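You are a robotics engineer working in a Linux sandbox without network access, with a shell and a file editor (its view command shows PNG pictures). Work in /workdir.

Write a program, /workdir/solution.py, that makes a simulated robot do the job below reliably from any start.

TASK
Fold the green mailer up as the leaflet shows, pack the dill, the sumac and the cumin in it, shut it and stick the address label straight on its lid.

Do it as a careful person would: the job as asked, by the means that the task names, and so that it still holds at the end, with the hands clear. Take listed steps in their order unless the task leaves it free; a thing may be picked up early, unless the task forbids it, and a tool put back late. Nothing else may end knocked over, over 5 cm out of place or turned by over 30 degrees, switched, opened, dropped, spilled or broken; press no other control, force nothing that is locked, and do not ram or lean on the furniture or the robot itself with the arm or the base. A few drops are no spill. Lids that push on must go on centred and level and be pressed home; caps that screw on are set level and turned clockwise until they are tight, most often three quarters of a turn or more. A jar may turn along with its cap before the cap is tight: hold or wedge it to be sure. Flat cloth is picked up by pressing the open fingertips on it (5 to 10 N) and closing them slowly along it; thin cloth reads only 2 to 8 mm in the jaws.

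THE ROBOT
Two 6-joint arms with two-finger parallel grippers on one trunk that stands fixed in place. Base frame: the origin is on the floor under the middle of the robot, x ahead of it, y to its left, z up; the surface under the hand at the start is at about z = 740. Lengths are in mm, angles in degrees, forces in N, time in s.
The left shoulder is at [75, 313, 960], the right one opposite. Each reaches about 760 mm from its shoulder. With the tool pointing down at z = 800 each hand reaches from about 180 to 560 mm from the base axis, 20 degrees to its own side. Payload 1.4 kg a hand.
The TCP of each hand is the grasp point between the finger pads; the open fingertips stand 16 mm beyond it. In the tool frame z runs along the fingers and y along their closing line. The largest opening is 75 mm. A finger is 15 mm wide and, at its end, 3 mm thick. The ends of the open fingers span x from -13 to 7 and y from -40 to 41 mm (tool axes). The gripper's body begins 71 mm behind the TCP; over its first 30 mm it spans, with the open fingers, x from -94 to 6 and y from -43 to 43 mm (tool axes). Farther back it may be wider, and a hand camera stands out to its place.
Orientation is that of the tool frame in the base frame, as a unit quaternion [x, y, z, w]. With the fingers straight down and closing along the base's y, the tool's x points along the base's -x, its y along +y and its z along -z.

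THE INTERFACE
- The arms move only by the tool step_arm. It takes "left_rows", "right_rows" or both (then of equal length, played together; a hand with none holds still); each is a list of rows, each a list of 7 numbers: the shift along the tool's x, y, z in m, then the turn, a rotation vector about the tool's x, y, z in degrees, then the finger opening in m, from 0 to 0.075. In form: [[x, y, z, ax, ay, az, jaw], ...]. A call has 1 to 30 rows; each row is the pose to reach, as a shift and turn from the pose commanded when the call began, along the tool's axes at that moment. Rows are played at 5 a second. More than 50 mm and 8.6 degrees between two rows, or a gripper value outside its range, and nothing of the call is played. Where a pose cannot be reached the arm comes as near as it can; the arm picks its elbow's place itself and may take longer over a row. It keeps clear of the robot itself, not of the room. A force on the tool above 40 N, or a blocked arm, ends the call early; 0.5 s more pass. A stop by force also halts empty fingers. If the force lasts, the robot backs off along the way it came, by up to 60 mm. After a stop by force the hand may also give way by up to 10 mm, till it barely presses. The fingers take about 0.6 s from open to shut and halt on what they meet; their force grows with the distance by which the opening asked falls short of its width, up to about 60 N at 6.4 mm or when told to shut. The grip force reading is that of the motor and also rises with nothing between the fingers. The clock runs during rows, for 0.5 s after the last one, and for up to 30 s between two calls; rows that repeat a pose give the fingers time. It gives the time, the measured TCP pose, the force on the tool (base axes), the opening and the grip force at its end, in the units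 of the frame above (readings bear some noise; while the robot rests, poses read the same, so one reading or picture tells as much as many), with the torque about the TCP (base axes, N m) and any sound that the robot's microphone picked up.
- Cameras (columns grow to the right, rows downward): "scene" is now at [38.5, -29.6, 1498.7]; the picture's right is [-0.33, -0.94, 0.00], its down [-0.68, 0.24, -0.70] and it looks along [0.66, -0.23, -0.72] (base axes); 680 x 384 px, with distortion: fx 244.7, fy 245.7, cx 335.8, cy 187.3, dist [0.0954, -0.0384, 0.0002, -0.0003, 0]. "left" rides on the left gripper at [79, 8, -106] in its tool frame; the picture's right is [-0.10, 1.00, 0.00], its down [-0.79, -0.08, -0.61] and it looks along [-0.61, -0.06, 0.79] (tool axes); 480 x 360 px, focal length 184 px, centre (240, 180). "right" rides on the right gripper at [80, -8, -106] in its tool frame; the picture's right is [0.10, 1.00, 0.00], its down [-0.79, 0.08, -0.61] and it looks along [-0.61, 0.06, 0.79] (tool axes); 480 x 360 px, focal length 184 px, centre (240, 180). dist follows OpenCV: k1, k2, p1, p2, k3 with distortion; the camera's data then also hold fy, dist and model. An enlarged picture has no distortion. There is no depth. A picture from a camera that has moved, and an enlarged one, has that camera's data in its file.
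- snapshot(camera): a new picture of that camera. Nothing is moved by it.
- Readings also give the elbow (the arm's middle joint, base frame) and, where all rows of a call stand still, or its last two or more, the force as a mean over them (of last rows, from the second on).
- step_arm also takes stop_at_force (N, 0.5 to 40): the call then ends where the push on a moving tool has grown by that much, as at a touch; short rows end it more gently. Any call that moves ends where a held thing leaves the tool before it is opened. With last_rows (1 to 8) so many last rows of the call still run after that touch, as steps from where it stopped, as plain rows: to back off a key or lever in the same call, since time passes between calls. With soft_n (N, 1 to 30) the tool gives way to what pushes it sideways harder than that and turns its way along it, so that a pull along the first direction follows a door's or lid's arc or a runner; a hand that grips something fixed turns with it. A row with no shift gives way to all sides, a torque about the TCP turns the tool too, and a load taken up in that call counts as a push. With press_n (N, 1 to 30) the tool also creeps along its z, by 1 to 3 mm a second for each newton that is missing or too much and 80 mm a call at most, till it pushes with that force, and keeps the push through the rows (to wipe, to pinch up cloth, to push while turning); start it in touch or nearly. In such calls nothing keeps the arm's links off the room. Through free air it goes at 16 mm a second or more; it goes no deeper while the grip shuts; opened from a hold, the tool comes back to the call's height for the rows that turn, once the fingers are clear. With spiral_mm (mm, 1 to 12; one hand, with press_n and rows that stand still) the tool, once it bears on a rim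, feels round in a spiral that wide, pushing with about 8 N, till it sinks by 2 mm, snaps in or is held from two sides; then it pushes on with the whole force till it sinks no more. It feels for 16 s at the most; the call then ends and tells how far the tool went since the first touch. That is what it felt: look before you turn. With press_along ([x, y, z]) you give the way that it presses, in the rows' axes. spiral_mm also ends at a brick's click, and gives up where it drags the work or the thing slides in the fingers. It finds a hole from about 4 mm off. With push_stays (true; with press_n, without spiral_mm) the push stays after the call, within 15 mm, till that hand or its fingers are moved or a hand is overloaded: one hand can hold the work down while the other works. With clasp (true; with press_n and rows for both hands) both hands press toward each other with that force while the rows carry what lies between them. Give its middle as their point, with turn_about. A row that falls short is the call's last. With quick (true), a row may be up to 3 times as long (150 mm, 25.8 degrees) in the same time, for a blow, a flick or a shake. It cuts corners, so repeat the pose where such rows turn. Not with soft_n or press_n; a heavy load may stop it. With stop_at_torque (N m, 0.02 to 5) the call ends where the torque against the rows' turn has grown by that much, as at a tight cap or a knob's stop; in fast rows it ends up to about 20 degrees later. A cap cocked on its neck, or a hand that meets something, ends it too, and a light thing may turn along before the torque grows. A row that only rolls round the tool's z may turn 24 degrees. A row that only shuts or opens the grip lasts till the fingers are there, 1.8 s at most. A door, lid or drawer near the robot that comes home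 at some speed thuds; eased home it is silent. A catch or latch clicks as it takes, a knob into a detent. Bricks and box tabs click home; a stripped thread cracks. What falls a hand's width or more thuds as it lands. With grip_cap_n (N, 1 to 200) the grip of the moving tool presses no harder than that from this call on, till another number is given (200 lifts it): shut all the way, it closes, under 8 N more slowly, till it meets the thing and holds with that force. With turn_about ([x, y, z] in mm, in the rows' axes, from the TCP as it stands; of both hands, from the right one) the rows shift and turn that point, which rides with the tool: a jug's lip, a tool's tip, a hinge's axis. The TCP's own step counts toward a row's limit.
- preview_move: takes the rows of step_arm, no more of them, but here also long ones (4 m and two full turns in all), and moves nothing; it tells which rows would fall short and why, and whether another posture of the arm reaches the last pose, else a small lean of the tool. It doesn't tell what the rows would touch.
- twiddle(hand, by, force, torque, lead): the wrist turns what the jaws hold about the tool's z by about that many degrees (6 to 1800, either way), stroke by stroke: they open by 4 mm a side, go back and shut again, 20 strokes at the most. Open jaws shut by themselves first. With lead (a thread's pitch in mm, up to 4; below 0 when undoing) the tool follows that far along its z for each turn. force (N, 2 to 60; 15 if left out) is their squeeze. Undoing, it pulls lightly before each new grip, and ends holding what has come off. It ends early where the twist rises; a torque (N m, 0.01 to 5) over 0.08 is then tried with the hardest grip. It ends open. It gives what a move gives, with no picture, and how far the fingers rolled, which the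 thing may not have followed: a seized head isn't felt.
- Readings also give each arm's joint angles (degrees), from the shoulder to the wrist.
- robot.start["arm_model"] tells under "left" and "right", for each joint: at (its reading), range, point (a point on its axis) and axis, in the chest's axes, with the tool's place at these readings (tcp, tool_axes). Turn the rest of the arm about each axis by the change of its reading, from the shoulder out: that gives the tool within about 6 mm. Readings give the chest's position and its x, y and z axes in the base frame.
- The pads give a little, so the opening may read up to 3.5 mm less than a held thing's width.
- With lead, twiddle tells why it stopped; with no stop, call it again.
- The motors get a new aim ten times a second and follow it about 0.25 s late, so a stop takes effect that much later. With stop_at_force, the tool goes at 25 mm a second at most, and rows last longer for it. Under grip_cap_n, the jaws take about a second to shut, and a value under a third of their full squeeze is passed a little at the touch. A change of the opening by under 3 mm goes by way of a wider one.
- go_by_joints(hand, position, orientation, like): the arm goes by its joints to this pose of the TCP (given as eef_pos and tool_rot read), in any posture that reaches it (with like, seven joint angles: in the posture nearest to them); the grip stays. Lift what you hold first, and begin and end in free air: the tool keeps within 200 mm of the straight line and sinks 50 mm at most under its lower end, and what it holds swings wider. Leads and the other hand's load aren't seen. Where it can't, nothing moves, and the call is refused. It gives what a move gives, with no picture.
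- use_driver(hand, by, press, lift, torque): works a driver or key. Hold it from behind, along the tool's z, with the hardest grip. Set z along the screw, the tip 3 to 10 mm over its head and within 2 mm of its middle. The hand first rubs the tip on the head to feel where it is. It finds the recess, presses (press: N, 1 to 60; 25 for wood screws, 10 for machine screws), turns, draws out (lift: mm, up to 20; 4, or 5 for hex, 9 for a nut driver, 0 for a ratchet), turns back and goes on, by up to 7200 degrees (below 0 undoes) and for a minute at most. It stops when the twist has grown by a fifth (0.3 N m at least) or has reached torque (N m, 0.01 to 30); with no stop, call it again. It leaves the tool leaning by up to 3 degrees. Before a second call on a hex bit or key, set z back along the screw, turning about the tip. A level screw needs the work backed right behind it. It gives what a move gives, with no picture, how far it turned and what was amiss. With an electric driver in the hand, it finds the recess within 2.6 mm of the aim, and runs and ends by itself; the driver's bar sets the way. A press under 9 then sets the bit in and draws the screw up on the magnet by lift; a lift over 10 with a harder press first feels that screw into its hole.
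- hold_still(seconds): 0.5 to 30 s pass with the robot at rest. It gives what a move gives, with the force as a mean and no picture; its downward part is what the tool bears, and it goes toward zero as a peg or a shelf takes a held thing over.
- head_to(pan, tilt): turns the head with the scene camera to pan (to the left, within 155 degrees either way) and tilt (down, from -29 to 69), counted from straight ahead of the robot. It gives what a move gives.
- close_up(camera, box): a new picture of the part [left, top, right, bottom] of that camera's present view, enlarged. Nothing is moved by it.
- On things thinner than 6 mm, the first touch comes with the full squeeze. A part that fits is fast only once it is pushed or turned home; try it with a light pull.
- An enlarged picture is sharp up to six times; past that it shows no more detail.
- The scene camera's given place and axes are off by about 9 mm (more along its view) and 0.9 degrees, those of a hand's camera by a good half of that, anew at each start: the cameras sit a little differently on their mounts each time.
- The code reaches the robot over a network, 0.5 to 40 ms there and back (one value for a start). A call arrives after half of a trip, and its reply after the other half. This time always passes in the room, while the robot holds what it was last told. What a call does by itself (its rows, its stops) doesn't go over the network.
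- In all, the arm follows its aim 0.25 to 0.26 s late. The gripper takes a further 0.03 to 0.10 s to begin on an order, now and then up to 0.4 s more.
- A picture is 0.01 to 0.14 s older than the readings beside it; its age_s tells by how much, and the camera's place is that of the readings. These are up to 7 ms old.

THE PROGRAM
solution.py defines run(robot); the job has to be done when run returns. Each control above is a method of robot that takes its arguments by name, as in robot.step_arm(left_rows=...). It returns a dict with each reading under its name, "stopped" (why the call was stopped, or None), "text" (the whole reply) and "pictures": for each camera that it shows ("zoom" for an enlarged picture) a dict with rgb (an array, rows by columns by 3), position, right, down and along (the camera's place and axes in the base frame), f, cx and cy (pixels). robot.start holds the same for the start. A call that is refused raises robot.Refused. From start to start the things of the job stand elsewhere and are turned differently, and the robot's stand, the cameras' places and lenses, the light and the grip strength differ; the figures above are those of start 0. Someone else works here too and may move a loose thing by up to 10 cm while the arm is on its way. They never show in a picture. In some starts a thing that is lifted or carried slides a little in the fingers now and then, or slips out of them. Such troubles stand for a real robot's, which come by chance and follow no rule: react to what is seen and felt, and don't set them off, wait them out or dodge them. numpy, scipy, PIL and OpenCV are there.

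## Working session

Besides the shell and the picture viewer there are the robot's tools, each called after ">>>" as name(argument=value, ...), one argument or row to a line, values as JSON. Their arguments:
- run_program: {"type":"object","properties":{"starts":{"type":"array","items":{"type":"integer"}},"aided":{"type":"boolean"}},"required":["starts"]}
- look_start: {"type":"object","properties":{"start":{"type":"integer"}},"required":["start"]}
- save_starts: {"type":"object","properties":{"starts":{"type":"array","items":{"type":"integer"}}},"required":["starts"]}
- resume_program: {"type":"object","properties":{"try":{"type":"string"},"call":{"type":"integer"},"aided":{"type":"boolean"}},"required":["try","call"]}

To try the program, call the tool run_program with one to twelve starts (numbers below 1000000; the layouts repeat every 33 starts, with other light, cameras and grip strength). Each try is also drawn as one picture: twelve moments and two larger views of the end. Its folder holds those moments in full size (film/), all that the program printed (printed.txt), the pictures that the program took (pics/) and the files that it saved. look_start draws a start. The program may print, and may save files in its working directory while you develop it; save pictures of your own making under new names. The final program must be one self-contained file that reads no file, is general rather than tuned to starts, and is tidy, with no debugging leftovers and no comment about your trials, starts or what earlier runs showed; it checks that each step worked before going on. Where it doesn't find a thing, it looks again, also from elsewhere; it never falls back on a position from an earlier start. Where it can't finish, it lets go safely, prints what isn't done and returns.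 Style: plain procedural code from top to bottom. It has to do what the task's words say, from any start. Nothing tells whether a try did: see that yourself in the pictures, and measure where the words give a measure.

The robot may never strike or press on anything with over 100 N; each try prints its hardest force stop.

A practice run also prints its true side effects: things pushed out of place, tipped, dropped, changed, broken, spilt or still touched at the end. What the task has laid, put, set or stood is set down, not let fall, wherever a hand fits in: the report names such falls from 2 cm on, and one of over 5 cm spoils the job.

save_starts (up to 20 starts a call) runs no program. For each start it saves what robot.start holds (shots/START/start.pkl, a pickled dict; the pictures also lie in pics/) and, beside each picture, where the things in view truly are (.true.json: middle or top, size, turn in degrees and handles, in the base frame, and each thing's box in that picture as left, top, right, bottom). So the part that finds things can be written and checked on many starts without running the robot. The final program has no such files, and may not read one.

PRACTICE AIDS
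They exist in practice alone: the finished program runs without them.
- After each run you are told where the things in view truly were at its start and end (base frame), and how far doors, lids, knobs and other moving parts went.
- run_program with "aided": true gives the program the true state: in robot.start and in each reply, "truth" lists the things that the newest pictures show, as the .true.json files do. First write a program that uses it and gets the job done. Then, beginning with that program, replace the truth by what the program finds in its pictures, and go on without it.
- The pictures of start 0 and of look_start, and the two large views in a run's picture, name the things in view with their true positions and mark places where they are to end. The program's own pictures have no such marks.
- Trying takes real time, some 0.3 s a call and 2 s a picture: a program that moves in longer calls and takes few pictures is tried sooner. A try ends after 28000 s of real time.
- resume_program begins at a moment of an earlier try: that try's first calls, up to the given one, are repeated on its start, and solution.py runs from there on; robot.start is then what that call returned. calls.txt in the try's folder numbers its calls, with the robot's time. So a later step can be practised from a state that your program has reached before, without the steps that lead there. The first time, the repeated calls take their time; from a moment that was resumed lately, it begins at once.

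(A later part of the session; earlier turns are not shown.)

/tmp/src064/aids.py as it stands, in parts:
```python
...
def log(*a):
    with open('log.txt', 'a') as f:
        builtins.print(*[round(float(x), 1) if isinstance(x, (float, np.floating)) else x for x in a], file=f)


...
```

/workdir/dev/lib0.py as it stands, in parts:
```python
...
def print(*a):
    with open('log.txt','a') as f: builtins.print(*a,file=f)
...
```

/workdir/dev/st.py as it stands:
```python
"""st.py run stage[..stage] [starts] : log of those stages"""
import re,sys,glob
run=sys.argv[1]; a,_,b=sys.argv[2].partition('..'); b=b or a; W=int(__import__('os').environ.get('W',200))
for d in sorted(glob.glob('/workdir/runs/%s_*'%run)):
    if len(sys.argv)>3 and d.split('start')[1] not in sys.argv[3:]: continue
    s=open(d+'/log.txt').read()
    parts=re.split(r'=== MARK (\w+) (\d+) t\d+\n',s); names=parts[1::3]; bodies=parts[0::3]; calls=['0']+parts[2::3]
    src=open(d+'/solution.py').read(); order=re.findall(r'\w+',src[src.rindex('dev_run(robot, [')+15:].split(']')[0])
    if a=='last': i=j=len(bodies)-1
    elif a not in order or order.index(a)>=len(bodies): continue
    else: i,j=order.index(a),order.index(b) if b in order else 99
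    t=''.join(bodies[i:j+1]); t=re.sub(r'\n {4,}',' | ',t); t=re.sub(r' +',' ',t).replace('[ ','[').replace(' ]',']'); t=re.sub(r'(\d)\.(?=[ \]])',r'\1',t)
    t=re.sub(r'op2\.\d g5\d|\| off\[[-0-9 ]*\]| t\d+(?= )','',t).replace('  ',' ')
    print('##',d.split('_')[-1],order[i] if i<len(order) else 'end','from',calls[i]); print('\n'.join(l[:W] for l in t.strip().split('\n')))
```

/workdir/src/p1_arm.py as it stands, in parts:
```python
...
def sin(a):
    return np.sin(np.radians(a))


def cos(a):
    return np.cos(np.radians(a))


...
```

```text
truly, parts that move: green mailer front wall turns from 90 (shut) to 0 (open) degrees: 0 at the start, -1.6 to 136 on the way, 88.8 at the end; green mailer left inner wall turns from 90 (shut) to 0 (open) degrees: -0 at the start, -0 to 100.6 on the way, 96 at the end; green mailer right front ear turns from 90 (shut) to 0 (open) degrees: -0 at the start, -3.1 to 166.6 on the way, 89.4 at the end; green mailer left front ear turns from 90 (shut) to 0 (open) degrees: -0 at the start, -3.1 to 158.7 on the way, 89.4 at the end; green mailer left wall top turns from 90 (shut) to 0 (open) degrees: -0 at the start, -0 to 98.5 on the way, 83.2 at the end; green mailer right outer wall turns from 90 (shut) to 0 (open) degrees: -0 at the start, -0.1 to 90.4 on the way, 89.5 at the end; green mailer left outer wall turns from 90 (shut) to 0 (open) degrees: -0 at the start, -0.1 to 90.4 on the way, 89.5 at the end; green mailer right wall top turns from 90 (shut) to 0 (open) degrees: -0 at the start, -0.7 to 99 on the way, 81.3 at the end
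Trouble in left_ears: the left front ear crease stands at only 58 degrees.
Trouble in put_label_on: stopped in row 5 (right hand): the force on the tool passed its limit at 40 N (the readings are from after the stop); the commanded pose is now the measured one.
The mailer is folded, packed, shut and labelled.

start 54: the program ran to its end; ended at 813 s after 546 calls; force stops 0; side effects: none; picture: runs/065_start54/film.png
truly, at the start (base frame, mm): green mailer middle [365.0, -27.0, 741.0], turned -81.0 degrees; dill middle [560.0, 285.0, 759.0], turned 77.0 degrees; green mailer inside top [368.0, -27.0, 743.0], turned -81.0 degrees; sumac middle [477.0, 305.0, 759.0], turned 77.0 degrees; cumin middle [394.0, 325.0, 759.0], turned 77.0 degrees; address label middle [395.0, -344.0, 815.0], turned -117.0 degrees; green mailer right front ear middle [312.0, -147.0, 741.0], turned to -0.0 degrees (shut 90.0, open 0.0); green mailer front wall middle [293.0, -39.0, 741.0], turned to 0.0 degrees (shut 90.0, open 0.0); green mailer right outer wall middle [384.0, -146.0, 741.0], turned to -0.0 degrees (shut 90.0, open 0.0); green mailer left inner wall middle [336.0, 149.0, 741.0], turned to -0.0 degrees (shut 90.0, open 0.0); green mailer right wall top middle [389.0, -175.0, 741.0], turned to -0.0 degrees (shut 90.0, open 0.0); green mailer left wall top middle [340.0, 121.0, 741.0], turned to -0.0 degrees (shut 90.0, open 0.0); green mailer right inner wall middle [393.0, -204.0, 741.0], turned to 0.0 degrees (shut 90.0, open 0.0); white parcel board middle [477.0, 305.0, 744.0], turned 77.0 degrees; green mailer right back ear middle [453.0, -124.0, 741.0], turned to 0.0 degrees (shut 90.0, open 0.0); green mailer back wall middle [437.0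, -15.0, 741.0], turned to -0.0 degrees (shut 90.0, open 0.0)
truly, at the end (base frame, mm): green mailer middle [392.0, 9.0, 741.0], turned -88.0 degrees; dill middle [401.0, -37.0, 754.0], turned 19.0 degrees; cumin middle [396.0, 55.0, 754.0], turned 14.0 degrees; address label middle [394.0, -8.0, 794.0], turned -87.0 degrees; label feeder middle [438.0, -366.0, 777.0], turned -117.0 degrees; white parcel board middle [478.0, 306.0, 744.0], turned 76.0 degrees; green mailer left wall top middle [388.0, 99.0, 795.0], turned to 82.1 degrees (shut 90.0, open 0.0); green mailer left front ear middle [361.0, 98.0, 767.0], turned to 89.4 degrees (shut 90.0, open 0.0); green mailer left outer wall middle [388.0, 103.0, 768.0], turned to 89.5 degrees (shut 90.0, open 0.0); green mailer left inner wall middle [388.0, 96.0, 770.0], turned to 97.1 degrees (shut 90.0, open 0.0)
truly, parts that move: green mailer right front ear turns from 90 (shut) to 0 (open) degrees: -0 at the start, -3.4 to 167.5 on the way, 89.4 at the end; green mailer front wall turns from 90 (shut) to 0 (open) degrees: 0 at the start, -1.7 to 136.2 on the way, 88.7 at the end; green mailer right outer wall turns from 90 (shut) to 0 (open) degrees: -0 at the start, -0.1 to 90.4 on the way, 89.5 at the end; green mailer left inner wall turns from 90 (shut) to 0 (open) degrees: -0 at the start, -0 to 109.1 on the way, 97.1 at the end; green mailer right wall top turns from 90 (shut) to 0 (open) degrees: -0 at the start, -0.7 to 98.2 on the way, 81.6 at the end; green mailer left wall top turns from 90 (shut) to 0 (open) degrees: -0 at the start, -0 to 97.8 on the way, 82.1 at the end; green mailer right inner wall turns from 90 (shut) to 0 (open) degrees: 0 at the start, 0 to 103.1 on the way, 97.5 at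 the end; green mailer right back ear turns from 90 (shut) to 0 (open) degrees: 0 at the start, -4.3 to 154.1 on the way, 89.4 at the end
The mailer is folded, packed, shut and labelled.

start 56: the program ran to its end; ended at 813 s after 556 calls; force stops 0; side effects: none; picture: runs/065_start56/film.png
truly, at the start (base frame, mm): green mailer middle [456.0, -11.0, 741.0], turned -63.0 degrees; dill middle [450.0, 377.0, 759.0], turned -90.0 degrees; green mailer inside top [460.0, -9.0, 743.0], turned -63.0 degrees; sumac middle [535.0, 377.0, 759.0], turned -90.0 degrees; cumin middle [620.0, 377.0, 759.0], turned -90.0 degrees; address label middle [484.0, -342.0, 815.0], turned -112.0 degrees; label feeder middle [529.0, -360.0, 777.0], turned -112.0 degrees; green mailer right front ear middle [443.0, -141.0, 741.0], turned to -0.0 degrees (shut 90.0, open 0.0); green mailer right inner wall middle [538.0, -170.0, 741.0], turned to 0.0 degrees (shut 90.0, open 0.0); green mailer right wall top middle [525.0, -144.0, 741.0], turned to -0.0 degrees (shut 90.0, open 0.0); green mailer right outer wall middle [511.0, -118.0, 741.0], turned to -0.0 degrees (shut 90.0, open 0.0); green mailer front wall middle [391.0, -44.0, 741.0], turned to 0.0 degrees (shut 90.0, open 0.0); white parcel board middle [535.0, 377.0, 744.0], turned -90.0 degrees
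truly, at the end (base frame, mm): green mailer middle [404.0, 7.0, 741.0], turned -88.0 degrees; cumin middle [410.0, 59.0, 754.0], turned -154.0 degrees; address label middle [408.0, -12.0, 794.0], turned -87.0 degrees; label feeder middle [529.0, -360.0, 777.0], turned -112.0 degrees; white parcel board middle [535.0, 377.0, 744.0], turned -90.0 degrees; green mailer left wall top middle [400.0, 97.0, 795.0], turned to 82.3 degrees (shut 90.0, open 0.0); green mailer left front ear middle [373.0, 96.0, 767.0], turned to 89.4 degrees (shut 90.0, open 0.0); green mailer left outer wall middle [400.0, 100.0, 768.0], turned to 89.5 degrees (shut 90.0, open 0.0); green mailer left inner wall middle [400.0, 93.0, 770.0], turned to 96.8 degrees (shut 90.0, open 0.0); green mailer left lid wing middle [402.0, 89.0, 773.0], turned to 88.8 degrees (shut 90.0, open 0.0)
truly, parts that move: green mailer right front ear turns from 90 (shut) to 0 (open) degrees: -0 at the start, -3.3 to 167.3 on the way, 89.4 at the end; green mailer right inner wall turns from 90 (shut) to 0 (open) degrees: 0 at the start, 0 to 109.2 on the way, 98.4 at the end; green mailer right wall top turns from 90 (shut) to 0 (open) degrees: -0 at the start, -0.7 to 98.9 on the way, 80.7 at the end; green mailer right outer wall turns from 90 (shut) to 0 (open) degrees: -0 at the start, -0.1 to 90.1 on the way, 89.5 at the end; green mailer front wall turns from 90 (shut) to 0 (open) degrees: 0 at the start, -0.1 to 136.1 on the way, 88.8 at the end; green mailer left inner wall turns from 90 (shut) to 0 (open) degrees: -0 at the start, -0 to 108.9 on the way, 96.8 at the end; green mailer left wall top turns from 90 (shut) to 0 (open) degrees: -0 at the start, -0 to 98.7 on the way, 82.3 at the end; green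 mailer left back ear turns from 90 (shut) to 0 (open) degrees: 0 at the start, -1.2 to 154.5 on the way, 89.4 at the end
The mailer is folded, packed, shut and labelled.

start 59: the program ran to its end; ended at 820 s after 550 calls; force stops 0; side effects: none; picture: runs/065_start59/film.png
truly, at the start (base frame, mm): green mailer middle [467.0, 72.0, 741.0], turned -79.0 degrees; dill middle [546.0, 499.0, 759.0], turned -156.0 degrees; green mailer inside top [471.0, 73.0, 743.0], turned -79.0 degrees; sumac middle [580.0, 422.0, 759.0], turned -156.0 degrees; cumin middle [615.0, 344.0, 759.0], turned -156.0 degrees; address label middle [535.0, -223.0, 815.0], turned -118.0 degrees; label feeder middle [577.0, -245.0, 777.0], turned -118.0 degrees; green mailer right inner wall middle [501.0, -104.0, 741.0], turned to 0.0 degrees (shut 90.0, open 0.0); green mailer right front ear middle [417.0, -49.0, 741.0], turned to -0.0 degrees (shut 90.0, open 0.0); green mailer right wall top middle [495.0, -75.0, 741.0], turned to -0.0 degrees (shut 90.0, open 0.0); white parcel board middle [580.0, 422.0, 744.0], turned -156.0 degrees; green mailer right outer wall middle [490.0, -46.0, 741.0], turned to -0.0 degrees (shut 90.0, open 0.0)
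truly, at the end (base frame, mm): green mailer middle [406.0, 6.0, 741.0], turned -88.0 degrees; cumin middle [411.0, 59.0, 754.0], turned 125.0 degrees; address label middle [405.0, -11.0, 794.0], turned -88.0 degrees; white parcel board middle [580.0, 422.0, 744.0], turned -156.0 degrees; green mailer left wall top middle [404.0, 97.0, 795.0], turned to 82.0 degrees (shut 90.0, open 0.0); green mailer left front ear middle [377.0, 96.0, 767.0], turned to 89.4 degrees (shut 90.0, open 0.0); green mailer left outer wall middle [404.0, 100.0, 768.0], turned to 89.5 degrees (shut 90.0, open 0.0); green mailer left inner wall middle [404.0, 93.0, 770.0], turned to 97.1 degrees (shut 90.0, open 0.0); green mailer left lid wing middle [405.0, 89.0, 773.0], turned to 88.8 degrees (shut 90.0, open 0.0)
truly, parts that move: green mailer right inner wall turns from 90 (shut) to 0 (open) degrees: 0 at the start, 0 to 107.8 on the way, 97.5 at the end; green mailer right front ear turns from 90 (shut) to 0 (open) degrees: -0 at the start, -2.3 to 161.9 on the way, 89.4 at the end; green mailer right wall top turns from 90 (shut) to 0 (open) degrees: -0 at the start, -0.7 to 99 on the way, 81.6 at the end; green mailer right outer wall turns from 90 (shut) to 0 (open) degrees: -0 at the start, -0 to 90.4 on the way, 89.5 at the end; green mailer left inner wall turns from 90 (shut) to 0 (open) degrees: -0 at the start, -0 to 109.1 on the way, 97.1 at the end; green mailer left wall top turns from 90 (shut) to 0 (open) degrees: -0 at the start, -0 to 98.6 on the way, 82 at the end; green mailer left front ear turns from 90 (shut) to 0 (open) degrees: -0 at the start, -2.3 to 168.4 on the way, 89.4 at the end; green mailer left outer wall turns from 90 (shut) to 0 (open) degrees: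 -0 at the start, -0.1 to 90.5 on the way, 89.5 at the end
The mailer is folded, packed, shut and labelled.

start 61: the program ran to its end; ended at 955 s after 655 calls; force stops 0; side effects: none; picture: runs/065_start61/film.png
truly, at the start (base frame, mm): green mailer middle [459.0, 6.0, 741.0], turned -76.0 degrees; dill middle [435.0, 444.0, 759.0], turned -163.0 degrees; green mailer inside top [463.0, 7.0, 743.0], turned -76.0 degrees; sumac middle [461.0, 363.0, 759.0], turned -163.0 degrees; cumin middle [486.0, 282.0, 759.0], turned -163.0 degrees; address label middle [432.0, -369.0, 815.0], turned -103.0 degrees; green mailer right front ear middle [416.0, -117.0, 741.0], turned to -0.0 degrees (shut 90.0, open 0.0); green mailer front wall middle [389.0, -11.0, 741.0], turned to 0.0 degrees (shut 90.0, open 0.0); white parcel board middle [461.0, 363.0, 744.0], turned -163.0 degrees; green mailer left inner wall middle [417.0, 180.0, 741.0], turned to -0.0 degrees (shut 90.0, open 0.0); green mailer left wall top middle [424.0, 152.0, 741.0], turned to -0.0 degrees (shut 90.0, open 0.0); green mailer right outer wall middle [488.0, -110.0, 741.0], turned to -0.0 degrees (shut 90.0, open 0.0); green mailer right wall top middle [495.0, -139.0, 741.0], turned to -0.0 degrees (shut 90.0, open 0.0); green mailer left front ear middle [364.0, 96.0, 741.0], turned to -0.0 degrees (shut 90.0, open 0.0); green mailer left outer wall middle [431.0, 123.0, 741.0], turned to -0.0 degrees (shut 90.0, open 0.0); green mailer right inner wall middle [502.0, -167.0, 741.0], turned to 0.0 degrees (shut 90.0, open 0.0)
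truly, at the end (base frame, mm): green mailer middle [406.0, 29.0, 741.0], turned -91.0 degrees; dill middle [411.0, -24.0, 754.0], turned 116.0 degrees; sumac middle [413.0, 27.0, 754.0], turned 130.0 degrees; cumin middle [416.0, 79.0, 754.0], turned 140.0 degrees; address label middle [409.0, 7.0, 794.0], turned -92.0 degrees; label feeder middle [479.0, -381.0, 777.0], turned -103.0 degrees; white parcel board middle [461.0, 363.0, 744.0], turned -163.0 degrees; green mailer left wall top middle [408.0, 119.0, 795.0], turned to 81.5 degrees (shut 90.0, open 0.0); green mailer left front ear middle [381.0, 120.0, 767.0], turned to 89.4 degrees (shut 90.0, open 0.0); green mailer left outer wall middle [408.0, 123.0, 768.0], turned to 89.5 degrees (shut 90.0, open 0.0)
truly, parts that move: green mailer right front ear turns from 90 (shut) to 0 (open) degrees: -0 at the start, -2.1 to 165.1 on the way, 89.4 at the end; green mailer front wall turns from 90 (shut) to 0 (open) degrees: 0 at the start, 0 to 135.4 on the way, 87.8 at the end; green mailer left inner wall turns from 90 (shut) to 0 (open) degrees: -0 at the start, -0 to 109 on the way, 97.7 at the end; green mailer left wall top turns from 90 (shut) to 0 (open) degrees: -0 at the start, -0.1 to 98.5 on the way, 81.5 at the end; green mailer right outer wall turns from 90 (shut) to 0 (open) degrees: -0 at the start, -0.8 to 90.4 on the way, 89.5 at the end; green mailer right wall top turns from 90 (shut) to 0 (open) degrees: -0 at the start, -0.7 to 98.9 on the way, 81.4 at the end; green mailer left front ear turns from 90 (shut) to 0 (open) degrees: -0 at the start, -2.1 to 166 on the way, 89.4 at the end; green mailer left outer wall turns from 90 (shut) to 0 (open) degrees: -0 at the start, -1.5 to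 90.5 on the way, 89.5 at the end
Trouble in left_side: the left outer crease stands at only -1 degrees.
Trouble in left_side: the left outer crease stands at only -1 degrees.
The mailer is folded, packed, shut and labelled.

start 64: the program ran to its end; ended at 790 s after 543 calls; force stops 0; side effects: none; picture: runs/065_start64/film.png
truly, at the start (base frame, mm): green mailer middle [471.0, 36.0, 741.0], turned -81.0 degrees; dill middle [409.0, 362.0, 759.0], turned -104.0 degrees; green mailer inside top [475.0, 36.0, 743.0], turned -81.0 degrees; sumac middle [492.0, 342.0, 759.0], turned -104.0 degrees; cumin middle [574.0, 322.0, 759.0], turned -104.0 degrees; address label middle [486.0, -340.0, 815.0], turned -119.0 degrees; green mailer left inner wall middle [442.0, 212.0, 741.0], turned to -0.0 degrees (shut 90.0, open 0.0); green mailer left wall top middle [447.0, 183.0, 741.0], turned to -0.0 degrees (shut 90.0, open 0.0); white parcel board middle [492.0, 342.0, 744.0], turned -104.0 degrees; green mailer left front ear middle [383.0, 132.0, 741.0], turned to -0.0 degrees (shut 90.0, open 0.0); green mailer front wall middle [400.0, 24.0, 741.0], turned to 0.0 degrees (shut 90.0, open 0.0); green mailer right front ear middle [419.0, -84.0, 741.0], turned to -0.0 degrees (shut 90.0, open 0.0); green mailer left outer wall middle [452.0, 154.0, 741.0], turned to -0.0 degrees (shut 90.0, open 0.0); green mailer left back ear middle [524.0, 156.0, 741.0], turned to 0.0 degrees (shut 90.0, open 0.0); green mailer right outer wall middle [491.0, -83.0, 741.0], turned to -0.0 degrees (shut 90.0, open 0.0); green mailer right wall top middle [496.0, -112.0, 741.0], turned to -0.0 degrees (shut 90.0, open 0.0)
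truly, at the end (base frame, mm): green mailer middle [405.0, 27.0, 741.0], turned -90.0 degrees; cumin middle [413.0, 77.0, 754.0], turned -167.0 degrees; address label middle [406.0, 12.0, 794.0], turned -89.0 degrees; white parcel board middle [494.0, 345.0, 744.0], turned -103.0 degrees; label feeder middle [528.0, -364.0, 777.0], turned -119.0 degrees; green mailer left wall top middle [406.0, 117.0, 795.0], turned to 82.0 degrees (shut 90.0, open 0.0); green mailer left front ear middle [377.0, 117.0, 768.0], turned to 89.4 degrees (shut 90.0, open 0.0); green mailer left outer wall middle [406.0, 120.0, 768.0], turned to 89.5 degrees (shut 90.0, open 0.0); green mailer left inner wall middle [406.0, 113.0, 770.0], turned to 97.1 degrees (shut 90.0, open 0.0)
truly, parts that move: green mailer left inner wall turns from 90 (shut) to 0 (open) degrees: -0 at the start, -0 to 108.8 on the way, 97.1 at the end; green mailer left wall top turns from 90 (shut) to 0 (open) degrees: -0 at the start, -0 to 98.6 on the way, 82 at the end; green mailer left front ear turns from 90 (shut) to 0 (open) degrees: -0 at the start, -3 to 168.5 on the way, 89.4 at the end; green mailer front wall turns from 90 (shut) to 0 (open) degrees: 0 at the start, 0 to 136 on the way, 86.3 at the end; green mailer right front ear turns from 90 (shut) to 0 (open) degrees: -0 at the start, -3 to 165.7 on the way, 89.4 at the end; green mailer left outer wall turns from 90 (shut) to 0 (open) degrees: -0 at the start, -0.1 to 90.5 on the way, 89.5 at the end; green mailer left back ear turns from 90 (shut) to 0 (open) degrees: 0 at the start, -1.1 to 156.8 on the way, 89.4 at the end; green mailer right outer wall turns from 90 (shut) to 0 (open) degrees: -0 at the start, -0.1 to 90.3 on the way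, 89.5 at the end
The mailer is folded, packed, shut and labelled.
```

```bash
cd /workdir; for r in runs/065_*; do echo "$r $(grep '^rim' $r/log.txt | tr '\n' ' ') $(grep -A1 '^final' $r/log.txt | tr -s ' ' | tr '\n' ' ' | cut -c1-170)"; grep "^{" $r/log.txt | tail -1 | python3 -c "
import sys; d=eval(sys.stdin.read()); print('     ',{k:d[k] for k in ('fw','bw','lid','tuck','lwg','rwg','lwt','rwt')})"; done; for r in runs/065*; do awk '/MARK crease_back/{f=1} /MARK pack/{f=0} f' $r/log.txt | grep -v "^{" | grep -o "[lr]wg=[-0-9]*" | tr '\n' ' '; echo $r; done | grep wg
```

```text
runs/065_start38 rim 19 0 20  final [20.2 3. 0. ] 0.4 0.8  label [19 3 54] yaw 1.0 tilt 3 z [52 56]  
      {'fw': 88.8, 'bw': 91.4, 'lid': 91.5, 'tuck': 88.0, 'lwg': 88.8, 'rwg': 88.8, 'lwt': 80.8, 'rwt': 80.4}
runs/065_start41 rim 19 0 20  final [19.4 2.4 0. ] 1.0 0.8  label [20 4 54] yaw 1.0 tilt 3 z [52 56]  
      {'fw': 88.8, 'bw': 91.4, 'lid': 91.5, 'tuck': 88.0, 'lwg': 88.8, 'rwg': 88.8, 'lwt': 81.4, 'rwt': 80.6}
runs/065_start44 rim 19 0 20  final [20. 0.5 0. ] -0.5 0.8  label [19 1 54] yaw 0.0 tilt 3 z [52 56]  
      {'fw': 87.9, 'bw': 91.4, 'lid': 91.5, 'tuck': 88.0, 'lwg': 88.8, 'rwg': 88.8, 'lwt': 82.7, 'rwt': 81.6}
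runs/065_start47 rim 19 0 20  final [15. 0.1 0. ] 0.4 0.8  label [15 0 54] yaw 0.0 tilt 3 z [52 56]  
      {'fw': 88.8, 'bw': 91.4, 'lid': 91.5, 'tuck': 88.0, 'lwg': 88.8, 'rwg': 88.8, 'lwt': 82.1, 'rwt': 80.6}
runs/065_start49 rim 20 0 20  final [20.2 2.7 0. ] 0.2 0.8  label [20 4 54] yaw 0.0 tilt 3 z [52 56]  
      {'fw': 87.3, 'bw': 91.4, 'lid': 91.5, 'tuck': 88.0, 'lwg': 88.8, 'rwg': 88.8, 'lwt': 81.9, 'rwt': 81.2}
runs/065_start50 rim 20 0 20  final [20. 1.9 0. ] 0.2 0.8  label [20 4 54] yaw 0.0 tilt 3 z [52 56]  
      {'fw': 88.8, 'bw': 91.4, 'lid': 91.5, 'tuck': 88.0, 'lwg': 88.8, 'rwg': 88.8, 'lwt': 81.8, 'rwt': 82.4}
runs/065_start52 rim 20 0 20  final [15.9 1. 0. ] 0.4 0.8  label [16 3 54] yaw 1.0 tilt 3 z [52 56]  
      {'fw': 88.8, 'bw': 91.4, 'lid': 91.5, 'tuck': 88.0, 'lwg': 88.8, 'rwg': 88.8, 'lwt': 83.2, 'rwt': 81.3}
runs/065_start54 rim 19 0 20  final [17. 0.6 0. ] 0.6 0.8  label [17 1 54] yaw 1.0 tilt 3 z [52 56]  
      {'fw': 88.7, 'bw': 91.4, 'lid': 91.5, 'tuck': 88.0, 'lwg': 88.8, 'rwg': 88.8, 'lwt': 82.1, 'rwt': 81.6}
runs/065_start56 rim 20 0 20  final [18.8 2.9 0. ] 0.8 0.7  label [19 3 54] yaw 1.0 tilt 3 z [52 56]  
      {'fw': 88.8, 'bw': 91.4, 'lid': 91.5, 'tuck': 88.0, 'lwg': 88.8, 'rwg': 88.8, 'lwt': 82.3, 'rwt': 80.7}
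runs/065_start59 rim 19 0 20  final [17. -2.9 0. ] 0.5 0.8  label [18 -3 54] yaw 0.0 tilt 3 z [52 56]  
      {'fw': 88.8, 'bw': 91.4, 'lid': 91.5, 'tuck': 88.0, 'lwg': 88.8, 'rwg': 88.8, 'lwt': 82.0, 'rwt': 81.6}
runs/065_start61 rim 20 0 20  final [21.6 2.1 0. ] -0.5 0.8  label [21 3 54] yaw -1.0 tilt 3 z [52 56]  
      {'fw': 87.8, 'bw': 91.4, 'lid': 91.5, 'tuck': 88.0, 'lwg': 88.8, 'rwg': 88.8, 'lwt': 81.5, 'rwt': 81.4}
runs/065_start64 rim 20 0 20  final [14.8 0.1 0. ] 0.9 0.8  label [16 1 54] yaw 1.0 tilt 3 z [52 56]  
      {'fw': 86.3, 'bw': 91.4, 'lid': 91.5, 'tuck': 87.9, 'lwg': 88.8, 'rwg': 88.8, 'lwt': 82.0, 'rwt': 82.8}
```

```bash
cd /workdir; W=190 python3 dev/st.py 065 left_ears 52; W=190 python3 dev/st.py 065 put_label_on 52 49; W=190 python3 dev/st.py 065 left_side 61 | head -34
```

```text
## start52 left_ears from 141
look#143 174/2 back:79/45
#146 hold R[58 -54 26] e[-2 4 0] F[0 -1 13] | bw=77 box[383 10 -93]
#150 behind L[-119 78 10] e[-1 2 0] F[-1 1 -2]
#151 half L[-99 15 19] e[-2 -8 -4] F[-1 0 2] | lbe=81
#154 peak L[-68 37 22] e[-3 1 2] F[-1 -2 2] R[57 -54 26] e[-2 4 0] F[0 -1 13] op2.4 g60 | bw=72 lbe=150
#158 let L[-180 29 104] e[-5 2 2] F[0 0 -3] | lbe=86
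#162 behind L[-118 -73 10] e[0 1 0] F[1 3 -2]
#163 half L[-101 -30 17] e[-2 -16 -4] F[-5 -6 4] r[-3 0 0] | lfe=71 box[393 2 -98] off[7 12 -5] 
#166 peak L[-90 -35 16] e[-24 -6 -3] F[-19 2 15] r[-1 6 2] R[65 -48 26] e[6 10 0] F[7 -1 16] r[2 -1 -3] op2.4 g60 | lfe=98 box[394 -3 -97] off[12 13 -4] 
#170 let L[-188 -41 101] e[2 0 1] F[0 0 -2] | lfe=54
TROUBLE #170 left_ears the left front ear crease stands at only 58 degrees
#186 hold R[62 -53 24] e[2 -2 -2] F[1 -2 8] op2.1 g60 | bw=70 box[391 -7 -99]
#192 behind L[-134 -35 16] e[0 -1 -1] F[0 2 -2] | fw=80 box[373 12 -91]
#193 half L[-94 -17 20] e[5 -4 0] F[-3 -2 3] | lfe=102
#196 peak L[-66 -34 17] e[1 -6 -1] F[0 3 -2] R[62 -55 24] e[4 -8 -2] F[-1 3 7] op2.1 g60 | lfe=158
#200 let L[-180 -18 98] e[0 -2 -2] F[0 0 -2] | lfe=90
## start49 put_label_on from 498
label [435 -349 -80 75] 1.00 e[2 3]
label [434.9 -349 -79.8 75] 0 50
seen [434.6 -353 -79.1 76.8] 1.0
seen [434.7 -353 -79.1 77.8] 0.9
#508 pinched R[374 6 86] e[2 2 3] F[0 -1 2] | label [370 27 75] yaw 0.0 tilt 0 z [75 76] 
#510 peeled R[373 12 141] e[1 -2 -2] F[-1 0 -2] | label [370 27 75] yaw 0.0 tilt 0 z [75 76] 
in hand [0 0 0 -3] 0 | label [370 27 75] yaw 0.0 tilt 0 z [75 76] 
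in hand [0 0 0 -3] 0 | label [370 27 75] yaw 0.0 tilt 0 z [75 76] 
in hand [0 0 0 -3] 0 | label [370 27 75] yaw 0.0 tilt 0 z [75 76] 
TROUBLE #518 put_label_on the label stayed on its feeder | label [440 -350 -88 75] 1.00 e[2 3]
label [440.1 -350.1 -87.7 75] 0 50
seen [439.6 -352.9 -87.5 76.5] 1.0
seen [440.8 -354 -87.4 76.2] 1.0
#537 pinched R[372 12 85] e[1 2 4] F[0 1 3] | label [370 31 84] yaw 0.0 tilt 7 z [75 93] 
#539 peeled R[373 17 141] e[2 -2 0] F[-1 0 -4] | label [372 31 128] yaw 0.0 tilt 43 z [104 151] 
in hand [-0.9 -6.1 -1.1 -3.2] 0.8 | label [61 1 107] yaw 59.0 tilt 31 z [89 125] 
grip (0, 45, array([-0.2, 6.1, 1.1])) | label [19 14 91] yaw 0.0 tilt 48 z [65 117] 
#548 laid R[20 -16 64] e[0 1 1] F[1 -1 2] | label [20 7 65] yaw 0.0 tilt 1 z [56 74] 
#551 pinned L[19 21 58] e[0 1 -1] F[-2 -5 10] R[20 -16 63] e[0 1 1] F[-1 1 0] | label [20 7 64] yaw 0.0 tilt 4 z [54 73] 
#554 drawn L[19 21 58] e[0 1 -1] F[-2 -2 9] R[23 -44 65] e[3 -2 -1] F[-3 2 -2] op6.4 g0 | label [21 3 55] yaw 0.0 tilt 2 z [54 56]
## start52 put_label_on from 531
label [393 -326 -109 75] 1.00 e[2 2]
label [393.5 -325.7 -108.8 75] 0 50
seen [390.3 -328.3 -108.3 76.2] 1.0
seen [390.6 -329.9 -108.7 75.6] 1.0
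 #541 TEXT stopped in row 5 (right hand): the force on the tool passed its limit at 40 N (the readings are from after the stop); the commanded pose is now the measured one
 #541 STOPPED stopped in row 5 (right hand): the force on the tool passed its limit at 40 N (the readings are from after the stop); the commanded pose is now the measured one
TROUBLE #541 put_label_on stopped in row 5 (right hand): the force on the tool passed its limit at 40 N (the readings are from after the stop); the commanded pose is now the measured one | l
label [400.6 -326.6 -108.9 75] 0 55
seen [397.2 -329.8 -108.6 75.7] 1.0
seen [398.5 -331 -108.9 75.2] 1.0
#558 pinched R[338 -25 81] e[0 2 1] F[1 -2 1] | label [344 -5 82] yaw -21.0 tilt 0 z [75 89] 
#560 peeled R[341 -18 138] e[-1 0 -2] F[0 0 -3] | label [347 -3 126] yaw -22.0 tilt 38 z [104 147] 
in hand [2.3 -3.8 -1.2 -2.7] 0.9 | label [63 7 108] yaw 58.0 tilt 31 z [90 126] 
grip (0, 45, array([-3.6, 3.8, 1.2])) | label [15 14 93] yaw 0.0 tilt 48 z [67 119] 
#568 laid R[15 -18 65] e[-1 2 2] F[0 0 2] | label [15 7 65] yaw 0.0 tilt 5 z [56 75] 
#571 pinned L[19 19 58] e[0 -1 -1] F[-1 -1 7] R[15 -18 65] e[-1 2 2] F[0 0 2] | label [15 6 65] yaw 0.0 tilt 9 z [54 75] 
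#574 drawn L[20 19 58] e[1 -1 -1] F[-1 0 10] R[19 -46 66] e[2 -1 0] F[-3 2 -3] op6.4 g0 | label [15 2 56] yaw 0.0 tilt 5 z [54 59]
## start61 left_side from 204
#211 one R[89 23 29] e[0 0 1] F[2 -2 0] op2.9 g9 | fw=89 rbe=90
#213 drawn R[90 18 18] e[0 -1 2] F[-1 -2 8] op2.9 g5
#217 astride R[88 6 14] e[-1 1 1] F[0 -1 1] op34.0 g0 | rbe=86
#218 both R[89 4 12] e[0 -1 -1] F[-1 2 0] op2.7 g9 | rfe=89
#219 drawn R[90 3 7] e[1 0 2] F[0 -3 15] op3.1 g7  | look#221 122/14 back:83/70 back:83/70
#225 astride R[90 3 12] e[1 -2 -1] F[-1 0 1] op34.1 g0 | rbe=83
#226 both R[89 5 13] e[0 0 0] F[1 -1 2] op2.9 g9 | rbe=89
#227 drawn R[90 4 6] e[0 1 1] F[1 -1 10] op3.1 g5 | look#229 118/13 back:87/70 back:87/70
#233 held R[89 4 6] e[0 1 0] F[2 -1 4] | bw=87
#237 lifted L[-229 -15 56] e[-1 -3 0] F[1 0 1] R[97 -1 78] e[8 -4 -1] F[-1 1 -3] | rfe=84 fw=78 row=-1 bw=74 rbe=86 box[398 -11 -94] off[3 3 -5] z60 tilt10
#239 under L[-187 -15 88] e[1 -3 1] F[0 0 -2] R[93 -3 75] e[4 -6 -1] F[2 -1 0] | box[398 -8 -94] off[0 3 -5] z53 tilt11 z53 tilt11 | look#242 159/15 front:84/78
#242 up L[-105 -23 59] e[3 0 2] F[-1 1 2] op55.8 g0 R[86 6 13] e[-10 11 7] F[1 0 11] r[3 3 -1] | rfe=94 row=1 rbe=94 box[404 -1 -91]
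TROUBLE #244 left_side the left outer crease stands at only -1 degrees
#257 hold L[-60 -52 25] e[0 3 -1] F[0 0 12] | bw=76 rbe=87 box[411 2 -88]
#266 one R[90 24 28] e[0 1 0] F[1 -1 0] op2.4 g30 | fw=89 rbe=90 box[380 -3 -91]
#268 drawn R[89 26 24] e[-1 7 8] F[2 -10 25] r[2 0 0] op2.4 g30 | rbe=92 off[-2 2 0]
#269 astride R[91 6 13] e[1 1 0] F[0 0 2] op34.2 g0 | rbe=86 off[-2 2 0]
#270 both R[90 6 12] e[0 1 -1] F[0 2 3] op2.8 g9 | rfe=89 off[-2 2 0]
#271 drawn R[90 4 5] e[1 1 0] F[1 -7 15] op3.0 g5 | rbe=85 off[-2 2 0] | look#273 118/18 back:84/76 back:84/76
#277 held R[91 1 6] e[1 2 0] F[2 -4 8] op1.9 g54 | bw=85 box[383 -2 -88]
#281 lifted L[-228 -17 57] e[0 -5 1] F[1 0 1] R[95 -7 76] e[6 -6 -3] F[-1 1 -3] op1.9 g54 | fw=60 bw=75 box[372 -7 -89] off[3 -12 -1] z47 tilt31
#283 under L[-186 -14 89] e[2 -2 1] F[1 0 -1] R[96 -7 72] e[6 -6 -4] F[3 -3 0] op1.9 g54 | rfe=86 low=-2 box[365 -8 -85] off[4 -19 3] z39 tilt32 z38 tilt32 | look#286 166/16 front:90/60
#286 up L[-103 13 59] e[2 -1 3] F[-1 -1 2] op56.0 g0 R[96 0 6] e[-3 2 0] F[3 -3 10] | rfe=81 low=1 box[372 7 -81]
TROUBLE #288 left_side the left outer crease stands at only -1 degrees
#303 hold L[-60 -52 26] e[-1 -1 0] F[4 3 3] | fw=80 bw=73 box[376 14 -78]
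#310 one R[88 26 30] e[-1 3 2] F[1 -1 3] op2.5 g9 | fw=88 rbe=90 box[379 -5 -91]
#312 drawn R[88 22 18] e[-1 3 2] F[2 -2 7] op2.9 g5
#313 astride R[89 6 14] e[-1 1 1] F[1 0 2] op34.1 g0 | rbe=86
#314 both R[87 7 14] e[-2 2 1] F[1 1 1] op2.6 g9 | rfe=91 rbe=91
#315 drawn R[88 5 6] e[-1 2 1] F[-1 0 10] op3.4 g5 | look#317 119/21 back:86/73 back:86/73
#321 held R[90 5 6] e[0 2 0] F[0 0 4] | rfe=89 bw=87 rbe=89
#325 lifted L[-227 -14 55] e[1 -2 -1] F[1 -3 2] R[95 1 78] e[5 -2 -1] F[0 0 -3] | box[376 -9 -91] off[3 -3 -1] z71 tilt2
#327 under L[-187 -14 89] e[1 -2 1] F[-1 0 -3] R[91 0 75] e[2 -3 -1] F[3 -2 1] | liw=7 lwt=8 low=16 off[1 -3 -1] z66 tilt3 z66 tilt3
```

```bash
cd /workdir; python3 - <<'EOF'
import re,glob
for d in sorted(glob.glob('runs/06[45]_*')):
    s=open(d+'/log.txt').read()
    if 'MARK right_ears' not in s: continue
    s1=s.split('MARK right_ears')[1].split('MARK left_side')[0]
    for m in re.finditer(r'held R(\[.*?\]) e.*?(op\S+ g\d+)\n(.*?)lifted.*?R(\[.*?\]) e(\[.*?\]).*?\n(.*?)\n',s1,re.S):
        pre=s1[:m.start()]; off=re.findall(r'off(\[.*?\])',pre[pre.rfind('astride'):]+m[3])
        print(d[5:],m[1],m[2],off[-1:] or '',re.findall(r'bw=\d+',m[3]),'->',m[5],re.sub(r'box\[.*?\]','',m[6]).strip()[:70])
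print()
for d in sorted(glob.glob('runs/06[45]_*')):
    s=open(d+'/log.txt').read()
    h=re.findall(r'half [LR]\[(.*?)\] e(\[.*?\]).*?\n\s*(.*)',s)
    print(d[5:],*['%s %s'%(e,re.findall(r'fe=\d+',x)) for p,e,x in h if int(p.split()[1])<0])
EOF
```

```text
064_start66 [90 2 6] op2.5 g21  ['bw=86'] -> [6 -5 0] off[4 -6 0] z71 tilt2
064_start67 [92 2 5] op2.1 g59  ['bw=87'] -> [7 -6 -3] off[5 -5 0] z69 tilt2
064_start70 [91 4 6] op2.1 g51  ['bw=87'] -> [5 -3 -1] off[2 -4 0] z70 tilt2
064_start72 [91 4 6] op2.2 g50  ['bw=87'] -> [4 -4 -3] off[2 -5 0] z69 tilt2
064_start73 [91 2 6] op2.4 g57  ['bw=84'] -> [6 -5 -3] low=1 fw=85 bw=82  off[4 -5 -1] z66 tilt1
064_start75 [91 4 8] op2.2 g51  ['bw=84'] -> [5 -4 -2] off[2 -6 1] z68 tilt2
064_start76 [90 5 7] op1.9 g57  ['bw=86'] -> [5 -2 -2] off[4 -4 0] z68 tilt2
064_start79 [90 4 6] op2.2 g53  ['bw=86'] -> [5 -5 -2] off[3 -6 0] z69 tilt2
064_start81 [90 4 7] op2.4 g19  ['bw=87'] -> [4 -5 -3] off[4 -5 0] z68 tilt2
064_start91 [90 3 6] op2.3 g59  ['bw=87'] -> [8 -4 0] off[8 -3 0] z71 tilt2
064_start95 [91 5 8] op2.1 g50  ['bw=88'] -> [7 -7 -3] off[5 -10 0] z67 tilt2
064_start96 [90 5 6] op2.7 g16  ['bw=86'] -> [6 -2 -1] off[3 -5 0] z70 tilt2
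065_start38 [91 5 6] op2.3 g51  ['bw=84'] -> [6 -3 -4] off[4 -5 -1] z68 tilt2
065_start41 [90 6 7] op2.2 g52  ['bw=85'] -> [7 -3 -1] off[5 -6 -1] z69 tilt2
065_start44 [90 4 6] op2.2 g55 ['[-2 0 0]'] ['bw=88'] -> [6 -3 -4] off[3 -6 0] z68 tilt1
065_start47 [89 3 6] op2.4 g17 ['[1 -2 1]'] ['bw=89'] -> [5 -4 -2] off[4 -6 0] z70 tilt2
065_start49 [90 5 7] op2.3 g19  ['bw=88'] -> [4 -3 -3] off[3 -5 0] z69 tilt2
065_start50 [90 5 7] op2.7 g19  ['bw=88'] -> [7 -3 -3] off[4 -4 0] z68 tilt2
065_start52 [89 2 6] op2.7 g20  ['bw=86'] -> [6 -3 1] off[3 -3 0] z71 tilt1
065_start54 [90 4 6] op2.0 g53  ['bw=86'] -> [6 -2 -1] off[3 -4 0] z71 tilt2
065_start56 [90 6 7] op2.7 g19  ['bw=87'] -> [5 -3 -3] rbe=90  off[3 -4 0] z68 tilt2
065_start59 [90 5 7] op2.3 g51  ['bw=87'] -> [6 -3 -1] off[5 -6 0] z69 tilt2
065_start61 [89 4 6] op2.1 g54  ['bw=87'] -> [8 -4 -1] rfe=84 fw=78 row=-1 bw=74 rbe=86  off[3 3 -5] z60 tilt10
065_start61 [91 1 6] op1.9 g54 ['[-2 2 0]'] ['bw=85'] -> [6 -6 -3] fw=60 bw=75  off[3 -12 -1] z47 tilt31
065_start61 [90 5 6] op2.3 g54  ['bw=87'] -> [5 -2 -1] off[3 -3 -1] z71 tilt2
065_start64 [92 2 5] op2.8 g17  ['bw=87'] -> [7 -7 -3] off[7 -7 0] z69 tilt2

064_start66 [2 -7 0] ['fe=82'] [-3 -3 0] ['fe=87']
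064_start67 [2 -8 -1] ['fe=83'] [2 -3 -2] ['fe=86']
064_start70 [1 -3 0] ['fe=84'] [-1 -7 -2] ['fe=80']
064_start72 [2 -5 -1] ['fe=80'] [-1 -8 -1] ['fe=91']
064_start73 [1 -7 -1] ['fe=80'] [-1 -6 -1] ['fe=83']
064_start75 [1 -6 -1] ['fe=92'] [-1 -7 0] ['fe=88']
064_start76 [1 -4 0] ['fe=86'] [-3 -3 1] ['fe=90']
064_start79 [0 -6 -2] ['fe=83'] [0 -8 1] ['fe=78']
064_start81 [2 -6 -1] ['fe=83'] [-3 -4 -1] ['fe=84']
064_start91 [2 -4 0] ['fe=84'] [1 -6 1] ['fe=82']
064_start95 [0 -6 -1] ['fe=85'] [-2 -10 -3] ['fe=79']
064_start96 [1 -5 -1] ['fe=81'] [-2 -4 0] ['fe=92']
065_start38 [2 -11 -3] ['fe=88'] [1 -8 -2] ['fe=79']
065_start41 [1 -10 0] ['fe=83'] [2 -5 -1] ['fe=92']
065_start44 [1 -14 -2] ['fe=84'] [0 -8 -3] ['fe=90']
065_start47 [1 -10 -2] ['fe=85'] [1 -12 -4] ['fe=85']
065_start49 [1 -12 -2] ['fe=84'] [-2 -5 1] ['fe=90']
065_start50 [2 -6 -2] ['fe=84'] [0 -8 -2] ['fe=86']
065_start52 [-2 -16 -4] ['fe=71'] [5 -4 0] ['fe=102'] [1 -12 -2] ['fe=85']
065_start54 [1 -8 -1] ['fe=84'] [0 -5 0] ['fe=85']
065_start56 [1 -10 -3] ['fe=88'] [0 -7 -1] ['fe=96']
065_start59 [2 -12 -2] ['fe=81'] [2 -7 -3] ['fe=93']
065_start61 [1 -6 -1] ['fe=83'] [-1 -5 0] ['fe=88']
065_start64 [2 -9 -2] ['fe=86'] [0 -6 -2] ['fe=86']
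```

```bash
cd /workdir; sed -n 533,543p runs/065_start52/calls.txt; python3 - <<'EOF'
import re,glob
for d in sorted(glob.glob('runs/06[2345]_*')):
    s=open(d+'/log.txt').read()
    for m in re.finditer(r'\nlabel \[.*?\] (\d+) (\d+)\nseen.*?\nseen (\[.*?\]).*?\n(.*?)\n(.*?)\n(.*?)\n(.*?)\n',s):
        a=re.search(r'R\[(.*?)\] e(\[.*?\])',m[4]); b=re.search(r'label \[(.*?)\] yaw (\S+) .*z (\[.*?\])',m[5]); c=re.search(r'in hand (\[.*?\])',s[m.end()-1:m.end()+200])
        if a and b:
            import numpy as np
            r=np.array(a[1].split(),float)-np.array(b[1].split(),float); y=np.radians(float(b[2]))
            print(d[5:],m[1],m[2],'zseen',m[3].strip('[]').split()[-1],'rel %.0f %.0f z%s'%(r[0]*np.cos(y)+r[1]*np.sin(y),-r[0]*np.sin(y)+r[1]*np.cos(y),a[1].split()[2]),a[2],b[3],c and c[1])
        else: print(d[5:],m[1],m[2],m[4][:80])
EOF
ls runs/065_start52/pics | grep right | tail -5; ls runs/065_start49/pics | grep right | tail -5
```

```text
533 745.3 s snapshot
534 745.6 s close_up
535 749.7 s step_arm
536 751.3 s step_arm
537 751.3 s snapshot
538 752.5 s step_arm
539 752.5 s snapshot
540 753.9 s step_arm
541 755.7 s step_arm
542 755.7 s close_up
543 756.4 s go_by_joints
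062_start20 0 50 zseen 77.1 rel 2 -22 z84 [1 2 1] [75 90] [-1.1 -3.2 -1.  -2.7]
062_start22 180 45 #687 t941 pinched R[393 -229 87] e[2 3 4] F[-3 -1 4]
062_start24 180 45 #619 t854 pinched R[405 -223 86] e[1 3 2] F[-3 -3 6]
063_start35 0 60 zseen 78.9 rel 1 -23 z83 [-1 2 1] [75 87] [-0.9 -1.5 -1.2 -3.5]
063_start36 180 55 #558 t814 pinched R[289 -164 86] e[2 2 2] F[1 0 2]
063_start45 0 60 zseen 83.2 rel 3 -23 z88 [-1 0 1] [74 87] [-3.7 -1.4 -1.  -3.9]
063_start51 180 60 #502 t706 pinched R[435 -116 85] e[0 1 2] F[1 -3 2]
063_start53 0 50 zseen 76.8 rel 3 -28 z86 [1 3 4] [75 90] [-0.4  3.6 -2.3 -3.2]
063_start60 0 55 zseen 80.8 rel 2 -21 z86 [-1 2 0] [75 89] [-1.8 -3.2 -1.6 -3.5]
064_start66 180 60 #567 t760 pinched R[463 -143 86] e[1 1 1] F[1 0 1]
064_start67 0 60 zseen 77.9 rel -2 -23 z82 [-2 3 0] [75 87] [ 6.3  0.7 -1.6 -3.1]
064_start72 0 55 zseen 78.5 rel 1 -25 z83 [-3 4 0] [75 89] [-0.5 -1.1 -1.3 -3.5]
064_start73 0 60 zseen 79. rel -2 -23 z84 [-1 2 1] [75 87] [-1.2 -1.9 -0.8 -4.1]
064_start76 0 60 #599 t840 pinched R[217 74 86] e[0 1 0] F[1 -2 4]
064_start79 180 60 #671 t979 pinched R[452 -1 84] e[-1 1 1] F[4 2 0]
064_start81 180 60 #534 t743 pinched R[467 -53 85] e[2 2 2] F[0 -1 0]
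064_start91 0 60 zseen 81.7 rel 9 -25 z87 [2 2 2] [75 87] [-9.3 -2.4 -0.4 -4. ]
064_start95 180 60 #516 t698 pinched R[468 18 86] e[1 0 2] F[4 3 -1]
064_start96 180 55 #578 t796 pinched R[333 -184 83] e[1 2 1] F[-4 0 2]
065_start38 0 60 zseen 78.3 rel 0 -20 z84 [-1 2 1] [75 87] [-1.4 -4.  -1.  -3.7]
065_start41 0 50 zseen 78.8 rel -2 -20 z85 [-3 4 1] [75 92] [ 3.  -5.8 -2.7 -3.7]
065_start44 180 60 #519 t720 pinched R[406 -108 84] e[2 0 1] F[0 1 1]
065_start47 0 60 zseen 77.9 rel 5 -27 z83 [0 2 1] [75 87] [ 1.4  0.8 -1.3 -2.8]
065_start49 0 50 zseen 77.8 rel 4 -21 z86 [2 2 3] [75 76] [ 0.  0.  0. -3.]
065_start49 0 50 zseen 76.2 rel 2 -19 z85 [1 2 4] [75 93] [-0.9 -6.1 -1.1 -3.2]
065_start50 0 60 zseen 82.4 rel 2 -22 z87 [1 0 1] [75 88] [-3.4 -1.4 -0.8 -3.1]
065_start52 0 50   #541 TEXT stopped in row 5 (right hand): the force on the tool passed its limi
065_start54 0 60 zseen 76.8 rel -0 -23 z82 [-1 3 1] [75 87] [ 1.4 -2.  -0.7 -2.8]
065_start56 0 60 zseen 81.8 rel 4 -26 z87 [0 0 1] [75 87] [-5.9  2.  -1.4 -3.3]
065_start59 0 60 zseen 76.7 rel 3 -23 z83 [0 1 2] [75 87] [-1.3  2.9 -1.8 -3.1]
065_start61 0 50 zseen 78.5 rel 1 -20 z86 [0 2 3] [75 90] [-3.6 -3.4 -0.3 -3.9]
065_start64 0 60 zseen 78. rel 6 -24 z84 [0 -1 1] [73 104] [ 1.4  4.  -2.2 -3. ]
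589_right.png
604_right.json
604_right.png
606_right.json
606_right.png
553_right.png
577_right.json
577_right.png
579_right.json
579_right.png
```

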